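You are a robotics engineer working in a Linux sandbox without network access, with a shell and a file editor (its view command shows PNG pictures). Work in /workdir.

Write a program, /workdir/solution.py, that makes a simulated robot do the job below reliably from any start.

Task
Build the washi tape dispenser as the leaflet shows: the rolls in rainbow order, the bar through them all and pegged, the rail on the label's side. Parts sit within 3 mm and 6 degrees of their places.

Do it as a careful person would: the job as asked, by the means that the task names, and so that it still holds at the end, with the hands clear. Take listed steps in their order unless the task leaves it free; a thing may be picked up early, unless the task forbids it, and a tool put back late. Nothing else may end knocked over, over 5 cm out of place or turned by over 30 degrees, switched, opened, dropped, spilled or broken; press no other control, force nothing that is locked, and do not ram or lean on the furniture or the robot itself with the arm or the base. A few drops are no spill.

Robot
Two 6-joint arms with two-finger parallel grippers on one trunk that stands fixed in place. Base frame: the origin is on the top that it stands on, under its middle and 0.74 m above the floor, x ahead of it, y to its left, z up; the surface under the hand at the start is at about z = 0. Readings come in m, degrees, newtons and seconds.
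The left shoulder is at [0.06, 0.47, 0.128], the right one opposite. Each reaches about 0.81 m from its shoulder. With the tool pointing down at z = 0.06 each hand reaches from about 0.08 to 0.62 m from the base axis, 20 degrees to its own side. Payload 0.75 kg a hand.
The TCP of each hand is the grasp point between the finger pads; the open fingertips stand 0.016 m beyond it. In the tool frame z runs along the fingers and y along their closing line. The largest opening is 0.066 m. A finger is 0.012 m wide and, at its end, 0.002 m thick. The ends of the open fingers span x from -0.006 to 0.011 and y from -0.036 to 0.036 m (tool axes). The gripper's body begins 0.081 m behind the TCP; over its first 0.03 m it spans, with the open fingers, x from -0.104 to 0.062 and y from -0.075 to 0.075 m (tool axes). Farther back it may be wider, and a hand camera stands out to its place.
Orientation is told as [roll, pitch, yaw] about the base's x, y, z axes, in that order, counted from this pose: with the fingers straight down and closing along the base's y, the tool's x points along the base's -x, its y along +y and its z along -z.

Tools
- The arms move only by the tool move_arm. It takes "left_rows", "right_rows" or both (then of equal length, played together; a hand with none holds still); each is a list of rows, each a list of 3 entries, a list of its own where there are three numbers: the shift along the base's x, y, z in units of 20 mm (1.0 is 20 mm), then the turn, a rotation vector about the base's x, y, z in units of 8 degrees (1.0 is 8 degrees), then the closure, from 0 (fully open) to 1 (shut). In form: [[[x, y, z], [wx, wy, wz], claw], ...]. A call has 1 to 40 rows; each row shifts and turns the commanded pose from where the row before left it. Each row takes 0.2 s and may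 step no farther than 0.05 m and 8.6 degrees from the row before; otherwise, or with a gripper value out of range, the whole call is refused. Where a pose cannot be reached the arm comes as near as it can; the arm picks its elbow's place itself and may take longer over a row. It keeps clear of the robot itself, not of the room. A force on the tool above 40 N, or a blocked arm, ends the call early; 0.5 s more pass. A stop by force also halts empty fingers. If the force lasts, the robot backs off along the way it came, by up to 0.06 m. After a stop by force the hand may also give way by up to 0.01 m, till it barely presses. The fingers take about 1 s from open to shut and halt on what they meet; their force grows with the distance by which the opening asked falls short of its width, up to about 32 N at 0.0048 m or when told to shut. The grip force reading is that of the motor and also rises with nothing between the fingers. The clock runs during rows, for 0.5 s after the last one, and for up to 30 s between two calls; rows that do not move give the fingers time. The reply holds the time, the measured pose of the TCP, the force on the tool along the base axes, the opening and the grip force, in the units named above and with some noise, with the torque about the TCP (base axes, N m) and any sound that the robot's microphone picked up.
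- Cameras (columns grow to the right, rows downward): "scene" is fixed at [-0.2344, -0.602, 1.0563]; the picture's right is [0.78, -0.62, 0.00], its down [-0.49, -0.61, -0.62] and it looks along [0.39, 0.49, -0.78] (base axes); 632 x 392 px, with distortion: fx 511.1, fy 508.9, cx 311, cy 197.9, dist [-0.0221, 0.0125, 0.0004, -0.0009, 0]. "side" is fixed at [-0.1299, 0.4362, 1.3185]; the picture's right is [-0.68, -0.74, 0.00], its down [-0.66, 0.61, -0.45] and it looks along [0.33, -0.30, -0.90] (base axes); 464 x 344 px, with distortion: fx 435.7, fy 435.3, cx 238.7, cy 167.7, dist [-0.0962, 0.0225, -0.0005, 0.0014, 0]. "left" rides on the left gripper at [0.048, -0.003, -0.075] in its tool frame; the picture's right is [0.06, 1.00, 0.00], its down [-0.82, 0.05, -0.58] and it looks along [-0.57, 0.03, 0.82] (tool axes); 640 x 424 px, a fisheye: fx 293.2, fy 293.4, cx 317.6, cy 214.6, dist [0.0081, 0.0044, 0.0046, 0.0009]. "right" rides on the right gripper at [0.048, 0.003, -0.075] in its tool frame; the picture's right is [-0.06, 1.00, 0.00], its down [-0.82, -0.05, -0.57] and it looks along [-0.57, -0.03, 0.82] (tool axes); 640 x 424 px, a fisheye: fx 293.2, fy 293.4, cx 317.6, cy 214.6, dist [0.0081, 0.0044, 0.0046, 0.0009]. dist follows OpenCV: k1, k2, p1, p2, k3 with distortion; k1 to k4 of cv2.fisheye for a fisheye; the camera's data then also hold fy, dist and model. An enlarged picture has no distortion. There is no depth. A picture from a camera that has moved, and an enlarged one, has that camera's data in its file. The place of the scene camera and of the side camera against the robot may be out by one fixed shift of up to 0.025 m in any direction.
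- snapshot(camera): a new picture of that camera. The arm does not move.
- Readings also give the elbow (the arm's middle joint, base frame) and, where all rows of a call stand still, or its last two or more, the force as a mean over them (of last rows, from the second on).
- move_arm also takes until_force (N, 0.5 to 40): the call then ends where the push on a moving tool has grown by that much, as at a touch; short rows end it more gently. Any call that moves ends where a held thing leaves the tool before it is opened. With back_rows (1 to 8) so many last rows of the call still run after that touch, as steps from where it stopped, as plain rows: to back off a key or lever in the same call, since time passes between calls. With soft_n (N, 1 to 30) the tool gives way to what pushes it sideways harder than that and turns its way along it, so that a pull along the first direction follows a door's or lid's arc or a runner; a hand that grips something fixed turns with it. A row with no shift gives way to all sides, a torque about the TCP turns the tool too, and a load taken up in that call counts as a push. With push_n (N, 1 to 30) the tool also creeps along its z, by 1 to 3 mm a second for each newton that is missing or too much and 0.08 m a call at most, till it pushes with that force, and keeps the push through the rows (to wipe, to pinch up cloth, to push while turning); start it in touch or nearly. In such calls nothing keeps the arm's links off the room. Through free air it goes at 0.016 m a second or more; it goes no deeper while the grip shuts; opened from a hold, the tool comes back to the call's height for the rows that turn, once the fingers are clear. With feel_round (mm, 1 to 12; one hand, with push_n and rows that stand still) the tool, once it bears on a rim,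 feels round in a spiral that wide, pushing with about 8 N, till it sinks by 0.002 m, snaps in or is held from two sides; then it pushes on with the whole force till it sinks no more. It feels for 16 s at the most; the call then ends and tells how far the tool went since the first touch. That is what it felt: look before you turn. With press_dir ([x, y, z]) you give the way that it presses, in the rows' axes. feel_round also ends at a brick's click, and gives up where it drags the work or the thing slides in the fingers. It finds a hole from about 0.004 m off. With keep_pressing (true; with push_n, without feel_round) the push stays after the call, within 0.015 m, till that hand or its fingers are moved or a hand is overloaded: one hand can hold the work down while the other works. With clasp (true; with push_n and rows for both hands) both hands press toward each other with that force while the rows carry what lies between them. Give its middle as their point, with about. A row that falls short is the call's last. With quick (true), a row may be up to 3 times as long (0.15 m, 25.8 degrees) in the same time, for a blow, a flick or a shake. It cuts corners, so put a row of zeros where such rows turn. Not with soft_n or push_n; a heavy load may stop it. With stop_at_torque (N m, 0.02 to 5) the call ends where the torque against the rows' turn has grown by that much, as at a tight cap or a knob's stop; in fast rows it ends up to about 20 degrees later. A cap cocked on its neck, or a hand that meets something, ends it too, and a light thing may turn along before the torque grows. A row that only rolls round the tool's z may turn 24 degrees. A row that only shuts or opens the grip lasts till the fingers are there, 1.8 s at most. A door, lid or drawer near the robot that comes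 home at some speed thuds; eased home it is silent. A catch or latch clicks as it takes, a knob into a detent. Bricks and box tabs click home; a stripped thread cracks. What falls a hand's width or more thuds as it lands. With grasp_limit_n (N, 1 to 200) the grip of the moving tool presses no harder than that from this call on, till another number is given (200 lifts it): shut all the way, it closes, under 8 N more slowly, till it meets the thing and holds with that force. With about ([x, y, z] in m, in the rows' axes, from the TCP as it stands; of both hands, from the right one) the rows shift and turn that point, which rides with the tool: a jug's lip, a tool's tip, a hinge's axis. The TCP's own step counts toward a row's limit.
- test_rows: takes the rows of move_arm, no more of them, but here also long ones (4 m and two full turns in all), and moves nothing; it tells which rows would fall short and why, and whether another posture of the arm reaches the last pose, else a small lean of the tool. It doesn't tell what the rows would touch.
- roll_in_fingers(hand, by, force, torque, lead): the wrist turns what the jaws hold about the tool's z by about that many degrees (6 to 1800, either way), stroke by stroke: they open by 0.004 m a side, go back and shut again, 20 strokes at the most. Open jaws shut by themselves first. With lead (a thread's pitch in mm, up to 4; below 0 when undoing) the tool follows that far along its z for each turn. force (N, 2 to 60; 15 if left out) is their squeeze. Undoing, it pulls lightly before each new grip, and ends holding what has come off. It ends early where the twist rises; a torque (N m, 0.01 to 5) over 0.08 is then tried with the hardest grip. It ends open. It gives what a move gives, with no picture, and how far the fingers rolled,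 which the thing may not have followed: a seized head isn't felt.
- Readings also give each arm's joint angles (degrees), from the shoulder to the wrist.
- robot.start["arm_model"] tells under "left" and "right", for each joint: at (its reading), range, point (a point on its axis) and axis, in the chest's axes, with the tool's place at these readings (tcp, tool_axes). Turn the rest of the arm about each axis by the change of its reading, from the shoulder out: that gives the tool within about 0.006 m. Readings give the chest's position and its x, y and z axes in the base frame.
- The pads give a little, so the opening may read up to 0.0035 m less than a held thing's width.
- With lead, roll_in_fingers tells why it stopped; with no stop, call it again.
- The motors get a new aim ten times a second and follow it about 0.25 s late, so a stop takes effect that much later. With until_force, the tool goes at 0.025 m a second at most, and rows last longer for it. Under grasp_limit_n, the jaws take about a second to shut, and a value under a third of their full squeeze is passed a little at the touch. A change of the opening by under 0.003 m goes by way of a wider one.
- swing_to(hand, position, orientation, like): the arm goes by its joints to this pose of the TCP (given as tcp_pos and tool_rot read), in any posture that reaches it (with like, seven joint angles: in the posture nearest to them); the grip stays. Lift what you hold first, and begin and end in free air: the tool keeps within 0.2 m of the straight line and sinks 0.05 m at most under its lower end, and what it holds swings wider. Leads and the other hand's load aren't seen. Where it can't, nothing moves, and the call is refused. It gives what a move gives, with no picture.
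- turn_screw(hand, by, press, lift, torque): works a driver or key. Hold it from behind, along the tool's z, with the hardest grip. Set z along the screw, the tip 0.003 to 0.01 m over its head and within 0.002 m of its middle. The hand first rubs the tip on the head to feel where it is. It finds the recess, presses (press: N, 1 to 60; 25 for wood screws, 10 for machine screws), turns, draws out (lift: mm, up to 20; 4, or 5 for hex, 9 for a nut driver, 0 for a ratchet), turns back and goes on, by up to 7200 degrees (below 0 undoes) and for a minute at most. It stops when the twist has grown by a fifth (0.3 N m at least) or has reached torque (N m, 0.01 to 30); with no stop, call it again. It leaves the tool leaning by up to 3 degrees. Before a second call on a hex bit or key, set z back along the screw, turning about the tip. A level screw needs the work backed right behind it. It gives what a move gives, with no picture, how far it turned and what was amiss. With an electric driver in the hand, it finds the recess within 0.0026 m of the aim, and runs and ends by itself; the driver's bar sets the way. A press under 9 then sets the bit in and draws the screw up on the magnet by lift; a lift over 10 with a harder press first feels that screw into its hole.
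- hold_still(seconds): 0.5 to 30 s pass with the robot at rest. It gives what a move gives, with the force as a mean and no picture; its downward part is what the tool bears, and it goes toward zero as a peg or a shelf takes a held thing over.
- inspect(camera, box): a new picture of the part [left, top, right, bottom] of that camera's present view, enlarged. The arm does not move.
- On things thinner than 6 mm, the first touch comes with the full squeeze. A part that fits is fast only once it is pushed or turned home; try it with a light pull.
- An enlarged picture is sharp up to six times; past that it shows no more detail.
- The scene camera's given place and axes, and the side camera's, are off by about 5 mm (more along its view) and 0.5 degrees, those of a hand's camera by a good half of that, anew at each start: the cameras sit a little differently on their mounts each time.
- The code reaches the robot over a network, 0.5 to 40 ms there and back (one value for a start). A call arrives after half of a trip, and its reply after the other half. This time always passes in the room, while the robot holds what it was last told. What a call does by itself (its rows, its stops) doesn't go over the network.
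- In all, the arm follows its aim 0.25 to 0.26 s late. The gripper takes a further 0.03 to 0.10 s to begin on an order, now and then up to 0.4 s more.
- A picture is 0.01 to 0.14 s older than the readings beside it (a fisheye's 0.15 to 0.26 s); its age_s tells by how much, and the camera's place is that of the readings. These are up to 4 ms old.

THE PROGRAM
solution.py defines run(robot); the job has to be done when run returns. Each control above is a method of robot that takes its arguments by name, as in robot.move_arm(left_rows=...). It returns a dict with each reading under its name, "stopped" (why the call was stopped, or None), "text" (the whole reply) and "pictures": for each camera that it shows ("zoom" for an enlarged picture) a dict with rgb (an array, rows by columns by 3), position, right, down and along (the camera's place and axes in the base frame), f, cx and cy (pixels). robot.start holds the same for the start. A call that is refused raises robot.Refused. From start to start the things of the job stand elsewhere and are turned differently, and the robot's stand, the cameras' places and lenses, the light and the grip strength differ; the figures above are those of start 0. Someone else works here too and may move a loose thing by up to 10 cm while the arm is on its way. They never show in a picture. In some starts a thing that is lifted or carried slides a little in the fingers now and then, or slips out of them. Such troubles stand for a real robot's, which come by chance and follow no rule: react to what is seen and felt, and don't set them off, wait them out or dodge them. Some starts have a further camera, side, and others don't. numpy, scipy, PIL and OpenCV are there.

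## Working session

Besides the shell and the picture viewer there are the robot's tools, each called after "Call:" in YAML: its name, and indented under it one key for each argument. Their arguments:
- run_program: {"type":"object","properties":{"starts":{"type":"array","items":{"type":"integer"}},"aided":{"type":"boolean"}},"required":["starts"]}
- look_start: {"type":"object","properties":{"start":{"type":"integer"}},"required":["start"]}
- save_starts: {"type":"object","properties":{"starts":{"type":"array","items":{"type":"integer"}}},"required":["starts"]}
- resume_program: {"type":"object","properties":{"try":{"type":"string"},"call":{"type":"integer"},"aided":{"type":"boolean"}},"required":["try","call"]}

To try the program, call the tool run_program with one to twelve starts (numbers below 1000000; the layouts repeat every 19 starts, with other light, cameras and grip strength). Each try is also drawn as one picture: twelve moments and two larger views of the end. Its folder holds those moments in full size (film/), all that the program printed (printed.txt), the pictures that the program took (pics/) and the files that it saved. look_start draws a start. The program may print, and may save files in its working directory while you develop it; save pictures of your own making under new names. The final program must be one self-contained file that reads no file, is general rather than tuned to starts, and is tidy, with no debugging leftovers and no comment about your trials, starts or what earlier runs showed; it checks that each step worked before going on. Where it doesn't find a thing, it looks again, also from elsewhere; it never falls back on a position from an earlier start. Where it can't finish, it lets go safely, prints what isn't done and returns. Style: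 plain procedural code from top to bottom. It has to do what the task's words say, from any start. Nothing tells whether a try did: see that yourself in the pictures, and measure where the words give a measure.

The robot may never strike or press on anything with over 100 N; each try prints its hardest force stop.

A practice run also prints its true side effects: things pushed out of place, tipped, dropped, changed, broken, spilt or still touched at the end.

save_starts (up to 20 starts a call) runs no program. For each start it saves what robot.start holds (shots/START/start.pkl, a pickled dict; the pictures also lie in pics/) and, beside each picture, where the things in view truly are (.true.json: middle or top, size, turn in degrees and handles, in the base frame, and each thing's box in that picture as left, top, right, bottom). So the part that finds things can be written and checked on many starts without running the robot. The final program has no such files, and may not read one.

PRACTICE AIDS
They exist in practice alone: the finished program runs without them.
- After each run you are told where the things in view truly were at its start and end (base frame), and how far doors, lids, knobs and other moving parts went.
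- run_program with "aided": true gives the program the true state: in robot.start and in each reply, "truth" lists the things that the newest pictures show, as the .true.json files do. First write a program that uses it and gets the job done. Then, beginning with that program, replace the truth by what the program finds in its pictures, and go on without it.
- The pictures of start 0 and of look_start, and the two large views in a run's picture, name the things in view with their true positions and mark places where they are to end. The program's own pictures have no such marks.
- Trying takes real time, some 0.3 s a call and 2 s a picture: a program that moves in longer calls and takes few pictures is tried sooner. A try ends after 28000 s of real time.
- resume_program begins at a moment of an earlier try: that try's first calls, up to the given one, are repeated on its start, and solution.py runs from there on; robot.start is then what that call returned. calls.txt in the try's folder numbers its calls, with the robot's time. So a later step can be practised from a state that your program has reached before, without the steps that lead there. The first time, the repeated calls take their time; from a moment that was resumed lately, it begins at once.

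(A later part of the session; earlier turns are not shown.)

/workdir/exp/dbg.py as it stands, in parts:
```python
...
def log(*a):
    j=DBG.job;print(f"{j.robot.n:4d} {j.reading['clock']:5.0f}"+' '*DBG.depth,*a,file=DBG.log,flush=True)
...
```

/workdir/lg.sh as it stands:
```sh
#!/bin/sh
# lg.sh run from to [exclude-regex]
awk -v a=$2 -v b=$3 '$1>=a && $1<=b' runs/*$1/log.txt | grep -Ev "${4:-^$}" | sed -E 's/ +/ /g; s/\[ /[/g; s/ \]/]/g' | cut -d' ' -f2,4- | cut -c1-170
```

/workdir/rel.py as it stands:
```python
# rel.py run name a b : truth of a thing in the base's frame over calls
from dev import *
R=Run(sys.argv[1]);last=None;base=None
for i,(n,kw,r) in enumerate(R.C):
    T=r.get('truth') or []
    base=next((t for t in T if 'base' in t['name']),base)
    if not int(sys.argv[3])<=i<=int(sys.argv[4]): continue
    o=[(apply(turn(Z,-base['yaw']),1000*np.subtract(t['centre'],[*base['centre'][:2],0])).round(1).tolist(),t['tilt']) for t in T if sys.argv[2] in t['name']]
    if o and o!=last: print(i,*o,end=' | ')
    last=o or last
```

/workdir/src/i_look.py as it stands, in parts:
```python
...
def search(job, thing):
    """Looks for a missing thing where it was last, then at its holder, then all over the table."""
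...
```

```bash
cd /workdir && cat src/e_vision.py; ./py rel.py 022_start43 yellow 270 326 | head -40
```

```text
# ---------------------------------------------------------------- pictures and colours

TONE_LOW, TONE_STEP, TONE_COUNT = np.array([-1.0, -1.8, -2.8]), np.array([0.025, 0.025, 0.2]), (104, 120, 20)


def make_palette():
    """For each material, a table of how likely each tone is to be of it."""
    tones = TONE_LOW + TONE_STEP * (np.indices(TONE_COUNT).reshape(3, -1).T + 0.5)
    density = {name: (1 + np.sum(((tones - mean) / deviation) ** 2, 1) / 8) ** -5.5 / np.prod(deviation)
               for name, (mean, deviation) in MATERIALS.items()}
    total = sum(density.values()) + 0.3
    alike = {'brass': density['yellow'] + 0.8 * density['orange'], 'yellow': density['brass'],
             'orange': 0.8 * density['brass']}
    return {name: (density[name] / (total - alike.get(name, 0))).astype(np.float32) for name in density}


def tones_of(rgb):
    light = np.log(rgb + np.float32(6))
    return np.stack([light[..., 0] - light[..., 1], light[..., 2] - light[..., 1], light[..., 1]], -1)


def table_tone(views):
    """The tone of the green table top in one camera's views, which sets that camera's white balance."""
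    tones = np.vstack([tones_of(view.rgb[::6, ::6]).reshape(-1, 3) for view in views])
    tones = tones[(tones[:, 2] > 4) & (tones[:, 0] + tones[:, 1] < -0.2) & (tones[:, 0] < 0.05)]
    middle = np.median(tones, 0)
    for reach in (0.12, 0.08, 0.05):
        middle = np.median(tones[np.linalg.norm(tones[:, :2] - middle[:2], axis=1) < reach], 0)
    return middle


def make_view(job, arm, picture):
    return Record(arm=arm, rgb=cv2.GaussianBlur(np.float32(picture['rgb']), (0, 0), 0.7), f=picture['f'],
                  centre=np.array([picture['cx'], picture['cy']]), joints=[each.q for each in job.arms],
                  eye=world(arm.camera)[:3, 3], cells=None)


def likeness(job, view, material):
    """How likely each pixel is to show the material."""
    if view.cells is None:
        cells = (tones_of(cv2.GaussianBlur(view.rgb, (0, 0), 0.8)) - view.arm.table - TONE_LOW) / TONE_STEP
        view.cells = np.ravel_multi_index(tuple(np.moveaxis(cells.astype(int), -1, 0)), TONE_COUNT, mode='clip')
    return job.palette[material][view.cells]


def project(view, points):
    return view.centre + view.f * points[..., :2] / np.maximum(points[..., 2:], 1)


def in_frame(view, points, border=0):
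    pixels = project(view, points)
    return (points[..., 2] > 10) & np.all((pixels > border) & (pixels < np.array(view.rgb.shape[1::-1]) - 1 - border), -1)


def sample(image, pixels):
    pixels = np.float32(pixels)
    return cv2.remap(image, pixels[..., 0], pixels[..., 1], cv2.INTER_LINEAR, borderMode=cv2.BORDER_REPLICATE)


def blockers_of(job, view, thing):
    """All that may hide a thing, as (shape, pose in the camera, margin)."""
    to_camera = inverse(world(view.arm.camera))
    blockers = [(each.shape, to_camera @ world(each), 0.5) for each in found_things(job) if each is not thing]
    blockers += [(shape, to_camera @ T, 8) for shape, T in job.fixtures.values()]
    for arm in job.arms:
        tool, margin = to_camera @ world(arm.tool), 0.5 if arm is view.arm else 2.5
        blockers += [(shape, T, margin) for shape, T in fingers_at(tool, arm.width)]
        if arm is not view.arm:
            blockers.append((PALM, tool, 4))
    return blockers


def unblocked(points, blockers):
    """Which points, given in the camera's frame, it can see."""
    free = np.ones(len(points), bool)
    rays = unit(points)
    for shape, T, margin in blockers:
        middle = apply(T, shape.middle)
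        near = free & (middle @ middle - np.maximum(rays @ middle, 0) ** 2 < (shape.radius + margin) ** 2)
        if near.any():
            back = inverse(T)
            free[near] = ~hidden_by(shape, back[:3, 3], apply(back, points[near]), margin)
    return free


# ---------------------------------------------------------------- fitting a shape's edges to a picture

SWELL = 0.2


def visible_edges(view, thing, T, blockers):
    """The edge points that show at the pose T in the camera: their pixels, outward normals and how a step of
    the pose moves them. Of some things only the top counts, as their sides lie in shade or mirror what is near."""
    rows, eye = thing.shape.edges, inverse(T)[:3, 3]
    fronts = [np.sum((eye - rows[:, :3]) * rows[:, k:k + 3], 1) > 0 for k in (6, 9)]
    if thing.top_only:
        up = (world(view.arm.camera) @ T)[2, :3]
        fronts = [front & (rows[:, k:k + 3] @ up > 0.6) for front, k in zip(fronts, (6, 9))]
    outline = fronts[0] != fronts[1]
    points = apply(T, rows[:, :3])
    shown = (outline | fronts[0] & (np.sum(rows[:, 6:9] * rows[:, 9:12], 1) < 0.6)) & in_frame(view, points, 4)
    shown[shown] = ~hidden_by(thing.shape, eye, rows[shown, :3])
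    shown[shown] = unblocked(points[shown], blockers)
    rows, points = rows[shown], points[shown]
    pixels = project(view, points)
    along = unit(project(view, points + 0.1 * rows[:, 3:6] @ T[:3, :3].T) - pixels)
    normals = np.c_[along[:, 1], -along[:, 0]]
    front, back = (np.where(fronts[k][shown, None], rows[:, 6:9], rows[:, 9:12]) for k in (0, 1))
    outward = unit(back - front * np.sum(front * back, 1, keepdims=True))
    normals[np.sum((project(view, points + 0.1 * outward @ T[:3, :3].T) - pixels) * normals, 1) < 0] *= -1
    scale = view.f / points[:, 2]
    slope = scale[:, None] * np.c_[normals, -np.sum(normals * points[:, :2], 1) / points[:, 2]] @ T[:3, :3]
    length = rows[:, 12] * np.linalg.norm(np.cross(rows[:, 3:6], unit(eye - rows[:, :3])), axis=1)
    return Record(pixels=pixels, normals=normals, along=along, outline=outline[shown], scale=scale, length=length,
                  J=np.c_[slope, np.cross(rows[:, :3], slope)])


def edge_matches(view, edges, reach, like):
    """For each edge point the best four steps in the picture along its normal: their offsets and weights."""
    offsets = np.arange(-reach - 3, reach + 4.0)
    pixels = edges.pixels[:, None] + edges.normals[:, None] * offsets[:, None]
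    profile = np.sqrt(sum(sample(view.rgb, pixels + k * edges.along[:, None]) for k in (-1.5, 0, 1.5)) / 3 + 10)
    change = profile[:, 2:] - profile[:, :-2]
    grey = change.mean(2)
    steep = np.sqrt(grey ** 2 + 3 * np.sum((change - grey[..., None]) ** 2, 2))
    before, here, after = steep[:, 1:-3], steep[:, 2:-2], steep[:, 3:-1]
    at = offsets[3:-3] + np.clip(0.5 * (before - after) / np.minimum(before - 2 * here + after, -1e-6), -0.5, 0.5)
    own = sample(like, pixels)
    inside, outside = own[:, :-6], own[:, 6:]
    weight = ((here >= before) & (here > after)) * np.clip((here - 0.1) / 0.4, 0, 1)
    weight *= np.where(edges.outline[:, None], (0.1 + 0.9 * inside) * (1 - 0.65 * outside),
                       0.3 * np.minimum(inside, outside))
    best = np.argsort(-weight, 1)[:, :4]
    return np.take_along_axis(at, best, 1), np.take_along_axis(weight, best, 1)


def best_start(edges, at, weight, cov, blur):
    """Of many steps drawn from the prior, the one that puts most edge points near a match."""
    draws = np.random.default_rng(0).normal(size=(1500, 6)) * np.linspace(0, 1.7, 1500)[:, None] ** 0.5
    steps = draws @ np.linalg.cholesky(cov).T
    some = slice(None, None, len(at) // 120 + 1)
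    miss = np.float32(at[some] - (steps @ edges.J[some].T)[..., None]) / np.float32(blur)
    votes = (np.float32(weight[some]) / (1 + miss ** 2)).max(2) @ edges.length[some] / edges.length[some].sum()
    return steps[np.argmax(votes - 0.002 * np.sum(draws ** 2, 1))]


def fit_edges(job, view, thing, prior, cov, blockers):
    """Fits a thing's pose in the camera to the picture, from coarse to fine. None if too little of it shows.
    Blur and rounded edges swell or shrink an outline, so that is fitted too, lest it be taken for distance."""
    like, T = likeness(job, view, thing.material), prior
    cov = cov + spread(0.02, 0.02)
    firmness, reach = block_diag(np.linalg.inv(cov), SWELL ** -2), None
    for stage in range(6):
        edges = visible_edges(view, thing, T, blockers)
        if edges.length[edges.outline].sum() < 12:
            return None
        widest = 3 * np.sqrt(np.sum(edges.J @ cov * edges.J, 1).max())
        reach = int(np.clip(widest, 5, 80)) if stage == 0 else max(reach // 3, 3)
        at, weight = edge_matches(view, edges, reach, like)
        noise, J = np.hypot(0.5, 0.12 * edges.scale), np.c_[edges.J, edges.outline * edges.scale]
        gone, step = np.r_[step_of(inverse(prior) @ T), 0], np.zeros(7)
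        if stage == 0 and reach > 6:
            step[:6] = best_start(edges, at, weight, cov, reach / 8)
        for blur in np.geomspace(reach / 4, reach / 12, 6):
            sigma = np.hypot(noise, blur)[:, None]
            miss = at - (J @ step)[:, None]
            share = weight * np.exp(-0.5 * (miss / sigma) ** 2)
            share /= share.sum(1, keepdims=True) + 0.06
            trust = share * (edges.length / 4)[:, None] / np.minimum(sigma, 3) ** 2
            information = (J.T * trust.sum(1)) @ J
            pull = J.T @ np.sum(trust * miss, 1) + information @ (gone + step)
            step = np.linalg.solve(information + firmness, pull) - gone
        T = prior @ nudge((gone + step)[:6])
        if reach == 3:
            break
    rim, met = edges.length * edges.outline, share.sum(1)
    inside, outside = sample(like, edges.pixels[:, None] + edges.normals[:, None] * np.array([[-2.5], [3]])).T
    free = np.c_[np.eye(6), -information[:6, 6] / (information[6, 6] + (SWELL * edges.scale.mean()) ** -2)]
    free *= min(1, edges.scale.mean() / 3) ** 2
    return Record(T=T, information=free @ information[:, :6], pull=free @ pull, length=rim.sum(),
                  strain=(gone + step)[:6] @ firmness[:6, :6] @ (gone + step)[:6], support=rim @ met / rim.sum(),
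                  colour=rim @ inside / rim.sum(), contrast=rim @ (inside - outside) / rim.sum(),
                  evidence=edges.length @ (met - 0.5) + rim @ (inside - 0.5))
```

```bash
cd /workdir && cat vw.py | head -50; ./py vw.py 022_start43 279 280 286 287 300 301 c3 s420
```

```text
# vw.py run n n n ... : pictures with the tracked edges;  n:x,y,half crops
from dev import *
import os
os.system('rm -f /workdir/v/a.png');ims=[];cols=3;size=440
for a in sys.argv[1:]:
    if 'start' in a: R=Run(a);continue
    if a[0]=='c': cols=int(a[1:]);continue
    if a[0]=='s': size=int(a[1:]);continue
    raw=a[0]=='r';prior=a[0]=='p';n,*c=a.lstrip('rp').split(':');job,v=R.at(int(n))
    if not prior:
        for th in sorted(found_things(job),key=lambda t:-t.shape.radius):
            if 'holder' not in th.name and 'rest' not in th.name: track(job,v,th)
    x,y,h=map(int,c[0].split(',')) if c else (320,320,320);k=size/2/h
    im=draw_edges(job,v,[] if raw else None,k);ims.append(cv2.getRectSubPix(im,(size,size),(x*k,y*k)))
mont(ims,'/workdir/v/a.png',cols)
```

View /workdir/v/a.png

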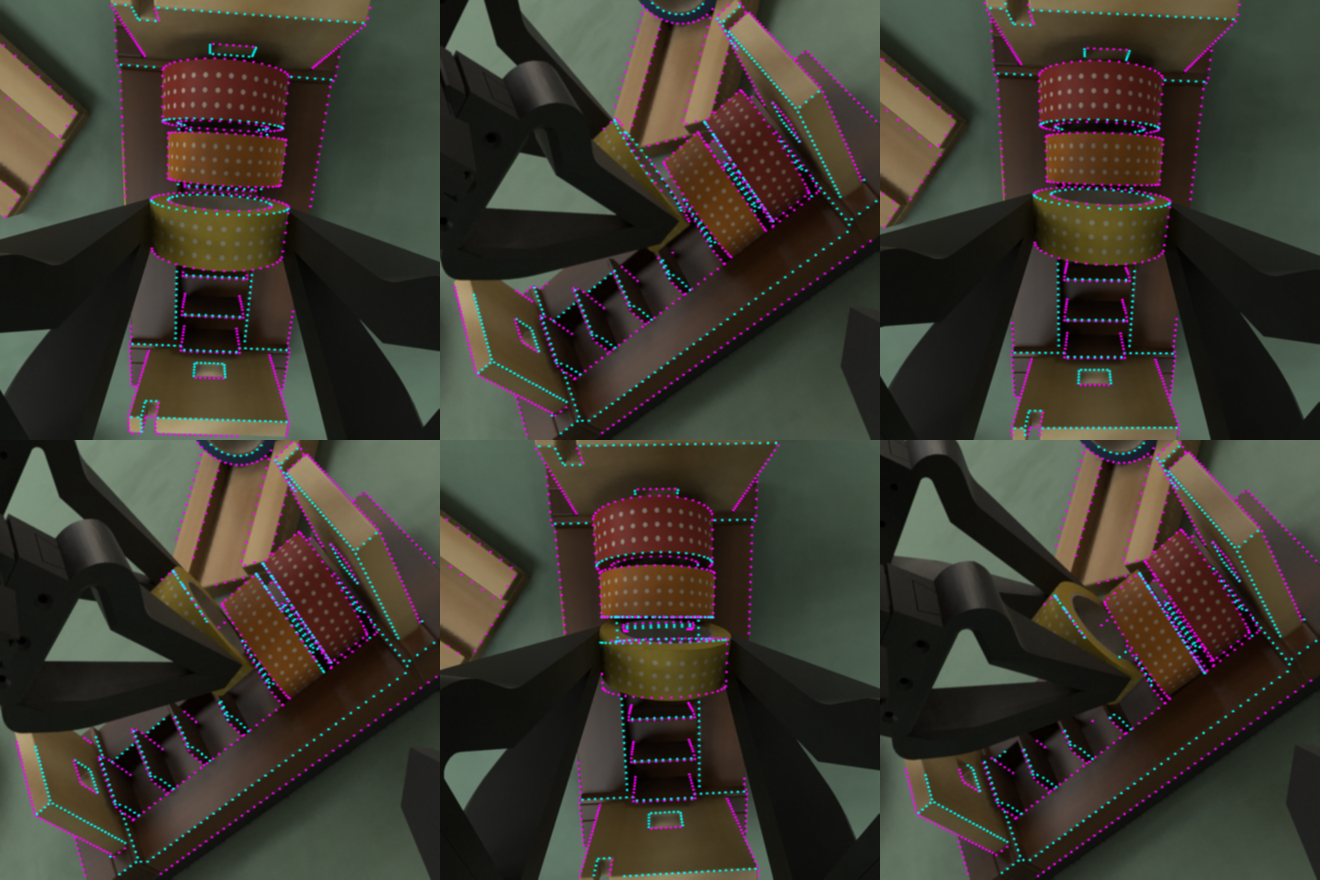

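```bash
cd /workdir && python3 ed.py track is_good viewpoint take_view; cat rel.py
```

```text
def track(job, view, thing):
    """Corrects a thing's pose from a view if it fits well. Returns the fit, or None if the view can't tell."""
    T, H = relative(job, thing, view.arm.camera)
    if not in_frame(view, apply(T, thing.shape.points)).any():
        return None
    blockers, best = blockers_of(job, view, thing), None
    size = thing.shape.radius if thing.parent is None else min(thing.shape.radius, 32)
    for slack in slacks_of(job, thing):
        fit = fit_edges(job, view, thing, T, H @ job.cov @ H.T + slack, blockers)
        if fit is None or fit.length < 0.8 * size:
            break
        fit.slack, strained = slack, (best or fit).strain > 20
        if best is None or (fit.evidence > best.evidence + (-0.04 if strained else 0.12) * best.length
                            and fit.support > (0.65 if is_good(best) else 0.6)):
            best = fit
        if not strained and (is_good(fit) and fit.support > 0.85 or fit.length < 1.5 * size):
            break
    if is_good(best):
        loosen(job, thing, best.slack)
        absorb(job, H, best, thing.rough)
        if thing.seated:
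            draw_to_seat(job, thing)
        return best
    return best if best is not None and best.length > 2 * thing.shape.radius else None

def is_good(fit):
    return fit is not None and fit.support > 0.55 and fit.colour > 0.22 + 1.4 * max(0.72 - fit.support, 0)

def viewpoint(job, arms, points, sides, distance, tried=(), busy=(), screens=()):
    """One of the arms and a posture from which its camera sees the points well: from about that distance, from
    one of the wished sides but none that an eye has tried, clear of the busy bodies and past the screens,
    which stand for the other hand where it is going to be. None if there is none."""
    cameras, offsets, rated = shift(*points.mean(0)) @ VIEWPOINTS, VIEWPOINTS[:, :3, 3], []
    wish = (np.abs(np.linalg.norm(offsets, axis=1) - distance) / 110
            - 4 * (unit(offsets) @ unit(np.array(sides)).T).max(1)
            + sum(3 * (unit(offsets) @ unit(eye - points.mean(0)) > 0.85) for eye in tried))
    for arm in arms:
        other = other_arm(job, arm)
        others = obstacles(job, other.held) + body_of(other, other.q) + [*busy]
        hiding = obstacles(job, other.held) + (screens or body_of(other, other.q))
        q = joints_to(arm, cameras @ inverse(arm.camera.T))
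        costs = wish + posture_costs(q) + 0.2 * np.abs(q - arm.q).max(1)
        clear = (k for k in cheapest(costs, 1200) if room_for(body_of(arm, q[k]), others) > 28)
        for k in itertools.islice(clear, 60):
            back = inverse(cameras[k])
            seen = unblocked(apply(back, points), [(shape, back @ T, 4 if shape is PALM else -0.5) for shape, T in hiding])
            seen &= apply(back, points) @ (0, 1, 0.85) > 0
            rated.append(Record(cost=costs[k] - 8 * seen.mean(), arm=arm, q=q[k]))
    rated.sort(key=lambda each: each.cost)
    return next((each for each in rated[:3] + rated[3::4] if route(job, each.arm, each.q)), None)

def take_view(job, arm, half=0.55, middle=None):
    """An enlarged picture from a hand's camera; half is half its side, in tangents from its middle."""
    lens = arm.lens
    x, y = (0, -1) if middle is None else middle
    y = max(min(y, 0.86 - half), half - 0.88)
    rays = np.array([[[x - half, y], [x + half, y]]], float)
    K = np.array([[lens['f'], 0, lens['cx']], [0, lens['fy'], lens['cy']], [0, 0, 1]])
    ends = cv2.fisheye.distortPoints(rays, K, np.array(lens['dist'], float))[0]
    box = [ends[0, 0], ends[:, 1].mean() - 10, ends[1, 0], ends[:, 1].mean() + 10]
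    reply = job.robot.inspect(camera=arm.side, box=[round(value) for value in box])
    return make_view(job, arm, reply['pictures']['zoom'])

# rel.py run name a b : truth of a thing in the base's frame over calls
from dev import *
R=Run(sys.argv[1]);last=None;base=None
for i,(n,kw,r) in enumerate(R.C):
    T=r.get('truth') or []
    base=next((t for t in T if 'base' in t['name']),base)
    if not int(sys.argv[3])<=i<=int(sys.argv[4]): continue
    o=[(apply(turn(Z,-base['yaw']),1000*np.subtract(t['centre'],[*base['centre'][:2],0])).round(1).tolist(),t['tilt']) for t in T if sys.argv[2] in t['name']]
    if o and o!=last: print(i,*o,end=' | ')
    last=o or last
```

```bash
cd /workdir && python3 ed.py slacks_of absorb draw_to_seat; cat > t_short.py <<'E'
import re,glob,sys,collections,numpy as np
D=collections.defaultdict(list)
for f in sum([glob.glob(f'runs/{r}_start*/log.txt')+glob.glob(f'runs/{r}_start*/*/log.txt') for r in sys.argv[1:]],[]):
    for l in open(f):
        m=re.search(r'see (.*?) ([lr]\d+:.*)',l)
        if not m: continue
        k=m.group(1).split()[-1]
        for n,s,c,L,d,a in re.findall(r'([lr]\d+):s([\d.]+) c([\d.]+) L(\d+) d([\d.]+)/([\d.]+)',m.group(2)):
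            s,c,L,d,a=map(float,(s,c,L,d,a))
            if s>.55 and c>.22+1.4*max(.72-s,0): D[k].append((L,d,a,s))
for k in('cheek','roll','peg','bar','rail'):
    A=np.array(D[k]);print(k)
    for lo,hi in zip((0,20,25,32,40,50,70,100),(20,25,32,40,50,70,100,9999)):
        B=A[(A[:,0]>=lo)&(A[:,0]<hi)]
        if len(B): print(f'  L{lo}-{hi} n{len(B)} d',np.percentile(B[:,1],[50,90,98]).round(1),'a',np.percentile(B[:,2],[50,90,98]).round(1))
E
./py t_short.py 018 022
```

```text
def slacks_of(job, thing):
    """How far a thing may have shifted unseen: as a rule, and at the worst."""
    for arm in job.arms:
        if thing.parent is arm.tool:
            pads = world(arm.tool) @ PADS
            return [doubt_in(pads, thing, (0.4, 0.05, 0.4), (0.3, 0.8, 0.2)),
                    doubt_in(pads, thing, (4, 0.3, 4), (2, 9, 2))]
    if thing.seated:
        return [0.1 * thing.play, thing.play]
    swing = np.degrees(4 / thing.shape.radius)
    if thing.parent is not None:
        return [spread(0.3, 0.1 * swing), spread(3, swing)]
    return [level_doubt(thing, (0.2, 0.2, 0.02), (0.02, 0.02, 0.12)),
            spread(5, swing) if thing.astray else level_doubt(thing, (5, 5, 0.1), (0.1, 0.1, swing))]

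def absorb(job, H, fit, rough=0):
    """Corrects the state by a measurement in information form; rough is the error that its model adds."""
    across = job.cov @ H.T
    gain = across @ np.linalg.inv(fit.information @ (H @ across + rough) + np.eye(6))
    step = gain @ fit.pull
    job.cov -= gain @ fit.information @ across.T
    job.cov = (job.cov + job.cov.T) / 2
    for frame in job.frames:
        if is_arm(frame):
            frame.offset = frame.offset + step[frame.at]
        else:
            frame.T = frame.T @ nudge(step[frame.at])

def draw_to_seat(job, thing):
    """Keeps the belief in a seated part within the play of its seat."""
    information = 0.1 * np.linalg.inv(thing.play)
    absorb(job, relative(job, thing, thing.parent)[1],
           Record(information=information, pull=information @ step_of(inverse(thing.T) @ thing.seat)))

cheek
  L25-32 n1 d [1. 1. 1.] a [0.3 0.3 0.3]
  L50-70 n11 d [0.5 1.2 1.4] a [0.4 1.1 1.3]
  L70-100 n76 d [0.4 0.8 1.7] a [0.4 1.4 2.2]
  L100-9999 n903 d [0.6 1.6 3.4] a [0.5 1.7 6.8]
roll
  L0-20 n2 d [0.4 0.5 0.5] a [0.5 0.7 0.8]
  L20-25 n6 d [1.  4.4 4.7] a [2.3 8.6 9.6]
  L25-32 n15 d [0.5 0.8 0.9] a [0.3 0.6 0.7]
  L32-40 n31 d [0.5 1.8 4.2] a [0.3 1.7 9.1]
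  L40-50 n81 d [0.3 1.  2.1] a [0.3 1.  5. ]
  L50-70 n238 d [0.4 1.1 1.9] a [0.3 0.8 4.1]
  L70-100 n514 d [0.4 1.3 2.9] a [0.4 1.2 5.7]
  L100-9999 n1178 d [0.5 1.6 3. ] a [0.4 1.4 4.6]
peg
  L0-20 n267 d [0.2 0.7 1.4] a [0.3 0.9 3.4]
  L20-25 n216 d [0.2 0.8 1.6] a [0.3 1.2 2.4]
  L25-32 n798 d [0.2 0.8 2.1] a [0.3 1.7 6.1]
  L32-40 n336 d [0.3 0.7 1.7] a [0.5 1.7 5.3]
  L40-50 n159 d [0.4 1.7 4.6] a [0.7 2.5 6.1]
  L50-70 n104 d [0.4 2.  7.8] a [0.7 2.6 6.5]
  L70-100 n116 d [0.8 1.6 2.5] a [0.6 1.8 2.4]
bar
  L25-32 n24 d [0.4 1.3 2. ] a [0.2 0.7 1.4]
  L32-40 n18 d [0.5 1.4 2.2] a [0.3 1.  1.4]
  L40-50 n22 d [0.6 2.  3. ] a [0.3 1.2 1.8]
  L50-70 n85 d [0.7 1.9 3. ] a [0.4 1.1 1.9]
  L70-100 n58 d [0.6 3.4 6.8] a [0.4 1.7 3.5]
  L100-9999 n268 d [0.7 2.1 6.8] a [0.4 1.3 4.4]
rail
  L40-50 n1 d [0.7 0.7 0.7] a [0.3 0.3 0.3]
  L50-70 n2 d [1.8 2.8 3. ] a [1.9 2.8 3. ]
  L70-100 n9 d [0.7 3.4 8.6] a [0.4 1.2 1.4]
  L100-9999 n261 d [0.4 1.4 3.4] a [0.4 2.6 5.7]
```

```bash
cd /workdir && ./lg.sh 022_start43 420 498 'see base|slide|wiggle [0-9]' | cut -c1-150; ./py rel.py 022_start43 green 425 498 | cut -c1-1500; grep -o '"name": "[^"]*"' shots/0/pics/*scene*.true.json | sort -u | head -30
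```

```text
420 see green roll l420:s0.89 c0.86 L127 d0.4/0.7
420 check_hold -> w40.8 off[-1.1 0. 0.5 0.4 -0.4 -0.5] 
420 fit_in left pad[-0.7 -0. -1.] z[1. 0. -0.3] y[-0. 1. 0.] q[-76.3 42. 70.9 14.8 73.6 61.6]
422 post_watcher -> [-20. 144.1 209.8] 
425 see green roll l424:s0.93 c0.91 L127 d0.2/0.1
425 see green roll r425:s0.81 c0.52 L44 d0.2/0.2
425 watch -> [-83. -2. 2.6 0.7 0.4 -0.] 
427 settle -> [1.2 0.7 0.6 0.3 0.4 0.2] 
427 pass_gate 17
431 see green roll l430:s0.86 c0.68 L127 d0.1/0.1
431 see green roll r431:s0.84 c0.90 L32 d1.4/3.8
431 watch -> [-23.7 0. 0.2 0.3 -3.9 -0.] 
433 settle -> [-0. 0.4 1.6 -1.1 -0.3 -0.5] 
436 see green roll l435:s0.79 c0.67 L127 d1.4/4.0
436 see green roll r436:s0.83 c0.92 L40 d2.3/7.1
436 watch -> [-23.3 -0.5 0.7 -0.8 -3.5 0.] 
438 settle -> [0.1 -0.3 -0.3 -0.3 0.1 -0.9] 
440 wiggle -> 17.1 
443 see green roll l442:s0.64 c0.83 L123 d0.6/1.9
443 see green roll r443:s0.72 c0.93 L46 d1.2/4.1
443 watch -> [-17. 2.5 2.6 -3.1 -2.5 0.] 
444 wiggle -> 16.7 
447 see green roll l446:s0.63 c0.77 L133 d1.4/1.5
447 see green roll r447:s0.65 c0.92 L52 d2.6/5.2
447 watch -> [-16.2 0.8 4.5 -2. -4. 0.] 
447 gives_way -> False 8 16.7 [0. 0. 0.] 
449 post_watcher -> [-22. 148.4 207.9] 
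452 see green roll l451:s0.83 c0.77 L98 d5.5/15.4
452 see green roll r452:s0.86 c0.87 L74 d0.3/1.2
452 watch -> [-23. 0.4 -1.1 8.1 12.6 0.] 
458 settle -> [0.3 -0.6 0.9 0. 0. 0.2] 
461 see green roll l460:s0.83 c0.64 L138 d0.2/0.9
461 see green roll r461:s0.76 c0.87 L49 d1.8/5.0
461 watch -> [-23.9 -0.5 1.4 -0.5 -4.7 -0.] 
466 settle -> [0.6 -0.5 1.2 -0.2 -0.1 -0.3] 
468 wiggle -> 17.3 
471 see green roll l470:s0.60 c0.87 L127 d4.0/4.3
471 see green roll r471:s0.70 c0.92 L43 d3.0/4.2
471 watch -> [-16.6 1.7 4.5 -2.9 -3.7 0.] 
472 wiggle -> 16.4 
475 see green roll l474:s0.58 c0.78 L130 d0.6/1.1
475 see green roll r475:s0.68 c0.76 L50 d2.5/4.9
475 watch -> [-16.2 -0.7 5.5 -2.6 -4.1 -0.] 
475 gives_way -> False 8 16.7 [0. 0. 0.] 
479 see green roll l478:s0.90 c0.78 L114 d6.5/17.9
479 see green roll r479:s0.89 c0.90 L75 d0.3/0.7
479 watch -> [-22.5 -1.1 -1. 9.2 14.3 0.] 
481 settle -> [-0.2 -0. 0.8 -0.5 0. -0.2] 
484 see green roll l483:s0.89 c0.73 L129 d0.2/0.1
484 see green roll r484:s0.60 c0.09 L47 d0.2/0.3
484 watch -> [-22.3 -1.5 0.3 0.2 -0.3 0.] [True, False] 
485 settle -> [0. -0.1 -0. -0.7 0. -0.4] 
489 see green roll l488:s0.92 c0.87 L89 d0.1/0.2
489 see green roll r489:s0.70 c0.29 L40 d0.2/0.5
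489 watch -> [-6.4 -1.4 -0.5 -0.3 0.1 0.] 
489 gives_way -> True 8 6.4 [0. -0.8 0.] 
493 see green roll l492:s0.92 c0.83 L87 d0.2/0.2
493 see green roll r493:s0.71 c0.36 L35 d0.4/0.9
493 watch -> [-0.6 -1.4 0.1 0.3 0.1 -0.] 
493 gives_way -> True 0 0.6 [0. -0.8 0.] 
498 see green roll l497:s0.93 c0.97 L144 d0.3/1.5
498 see green roll r498:s0.89 c0.83 L115 d0.4/1.5
498 watch -> [0.2 -0.4 0. 0.2 0.6 -0.] 
498 mount -> DONE green roll [9s]
498 mount blue roll
498 grip_values -> [1. 1. 5. 5. 9. 9.] 
498 first_grip -> 
"name": "bar rest"
"name": "dispenser base"
"name": "dotted tape roll"
"name": "end cheek"
"name": "lock peg"
"name": "notched rail"
"name": "parts holder"
"name": "roll holder"
"name": "spindle bar"
```

```bash
cd /workdir && ./py vw.py 022_start43 p431:300,300,130 431:300,300,130 r431:300,300,130 p461:300,300,130 461:300,300,130 r461:300,300,130 c3 s420
```

```text
(no output)
```

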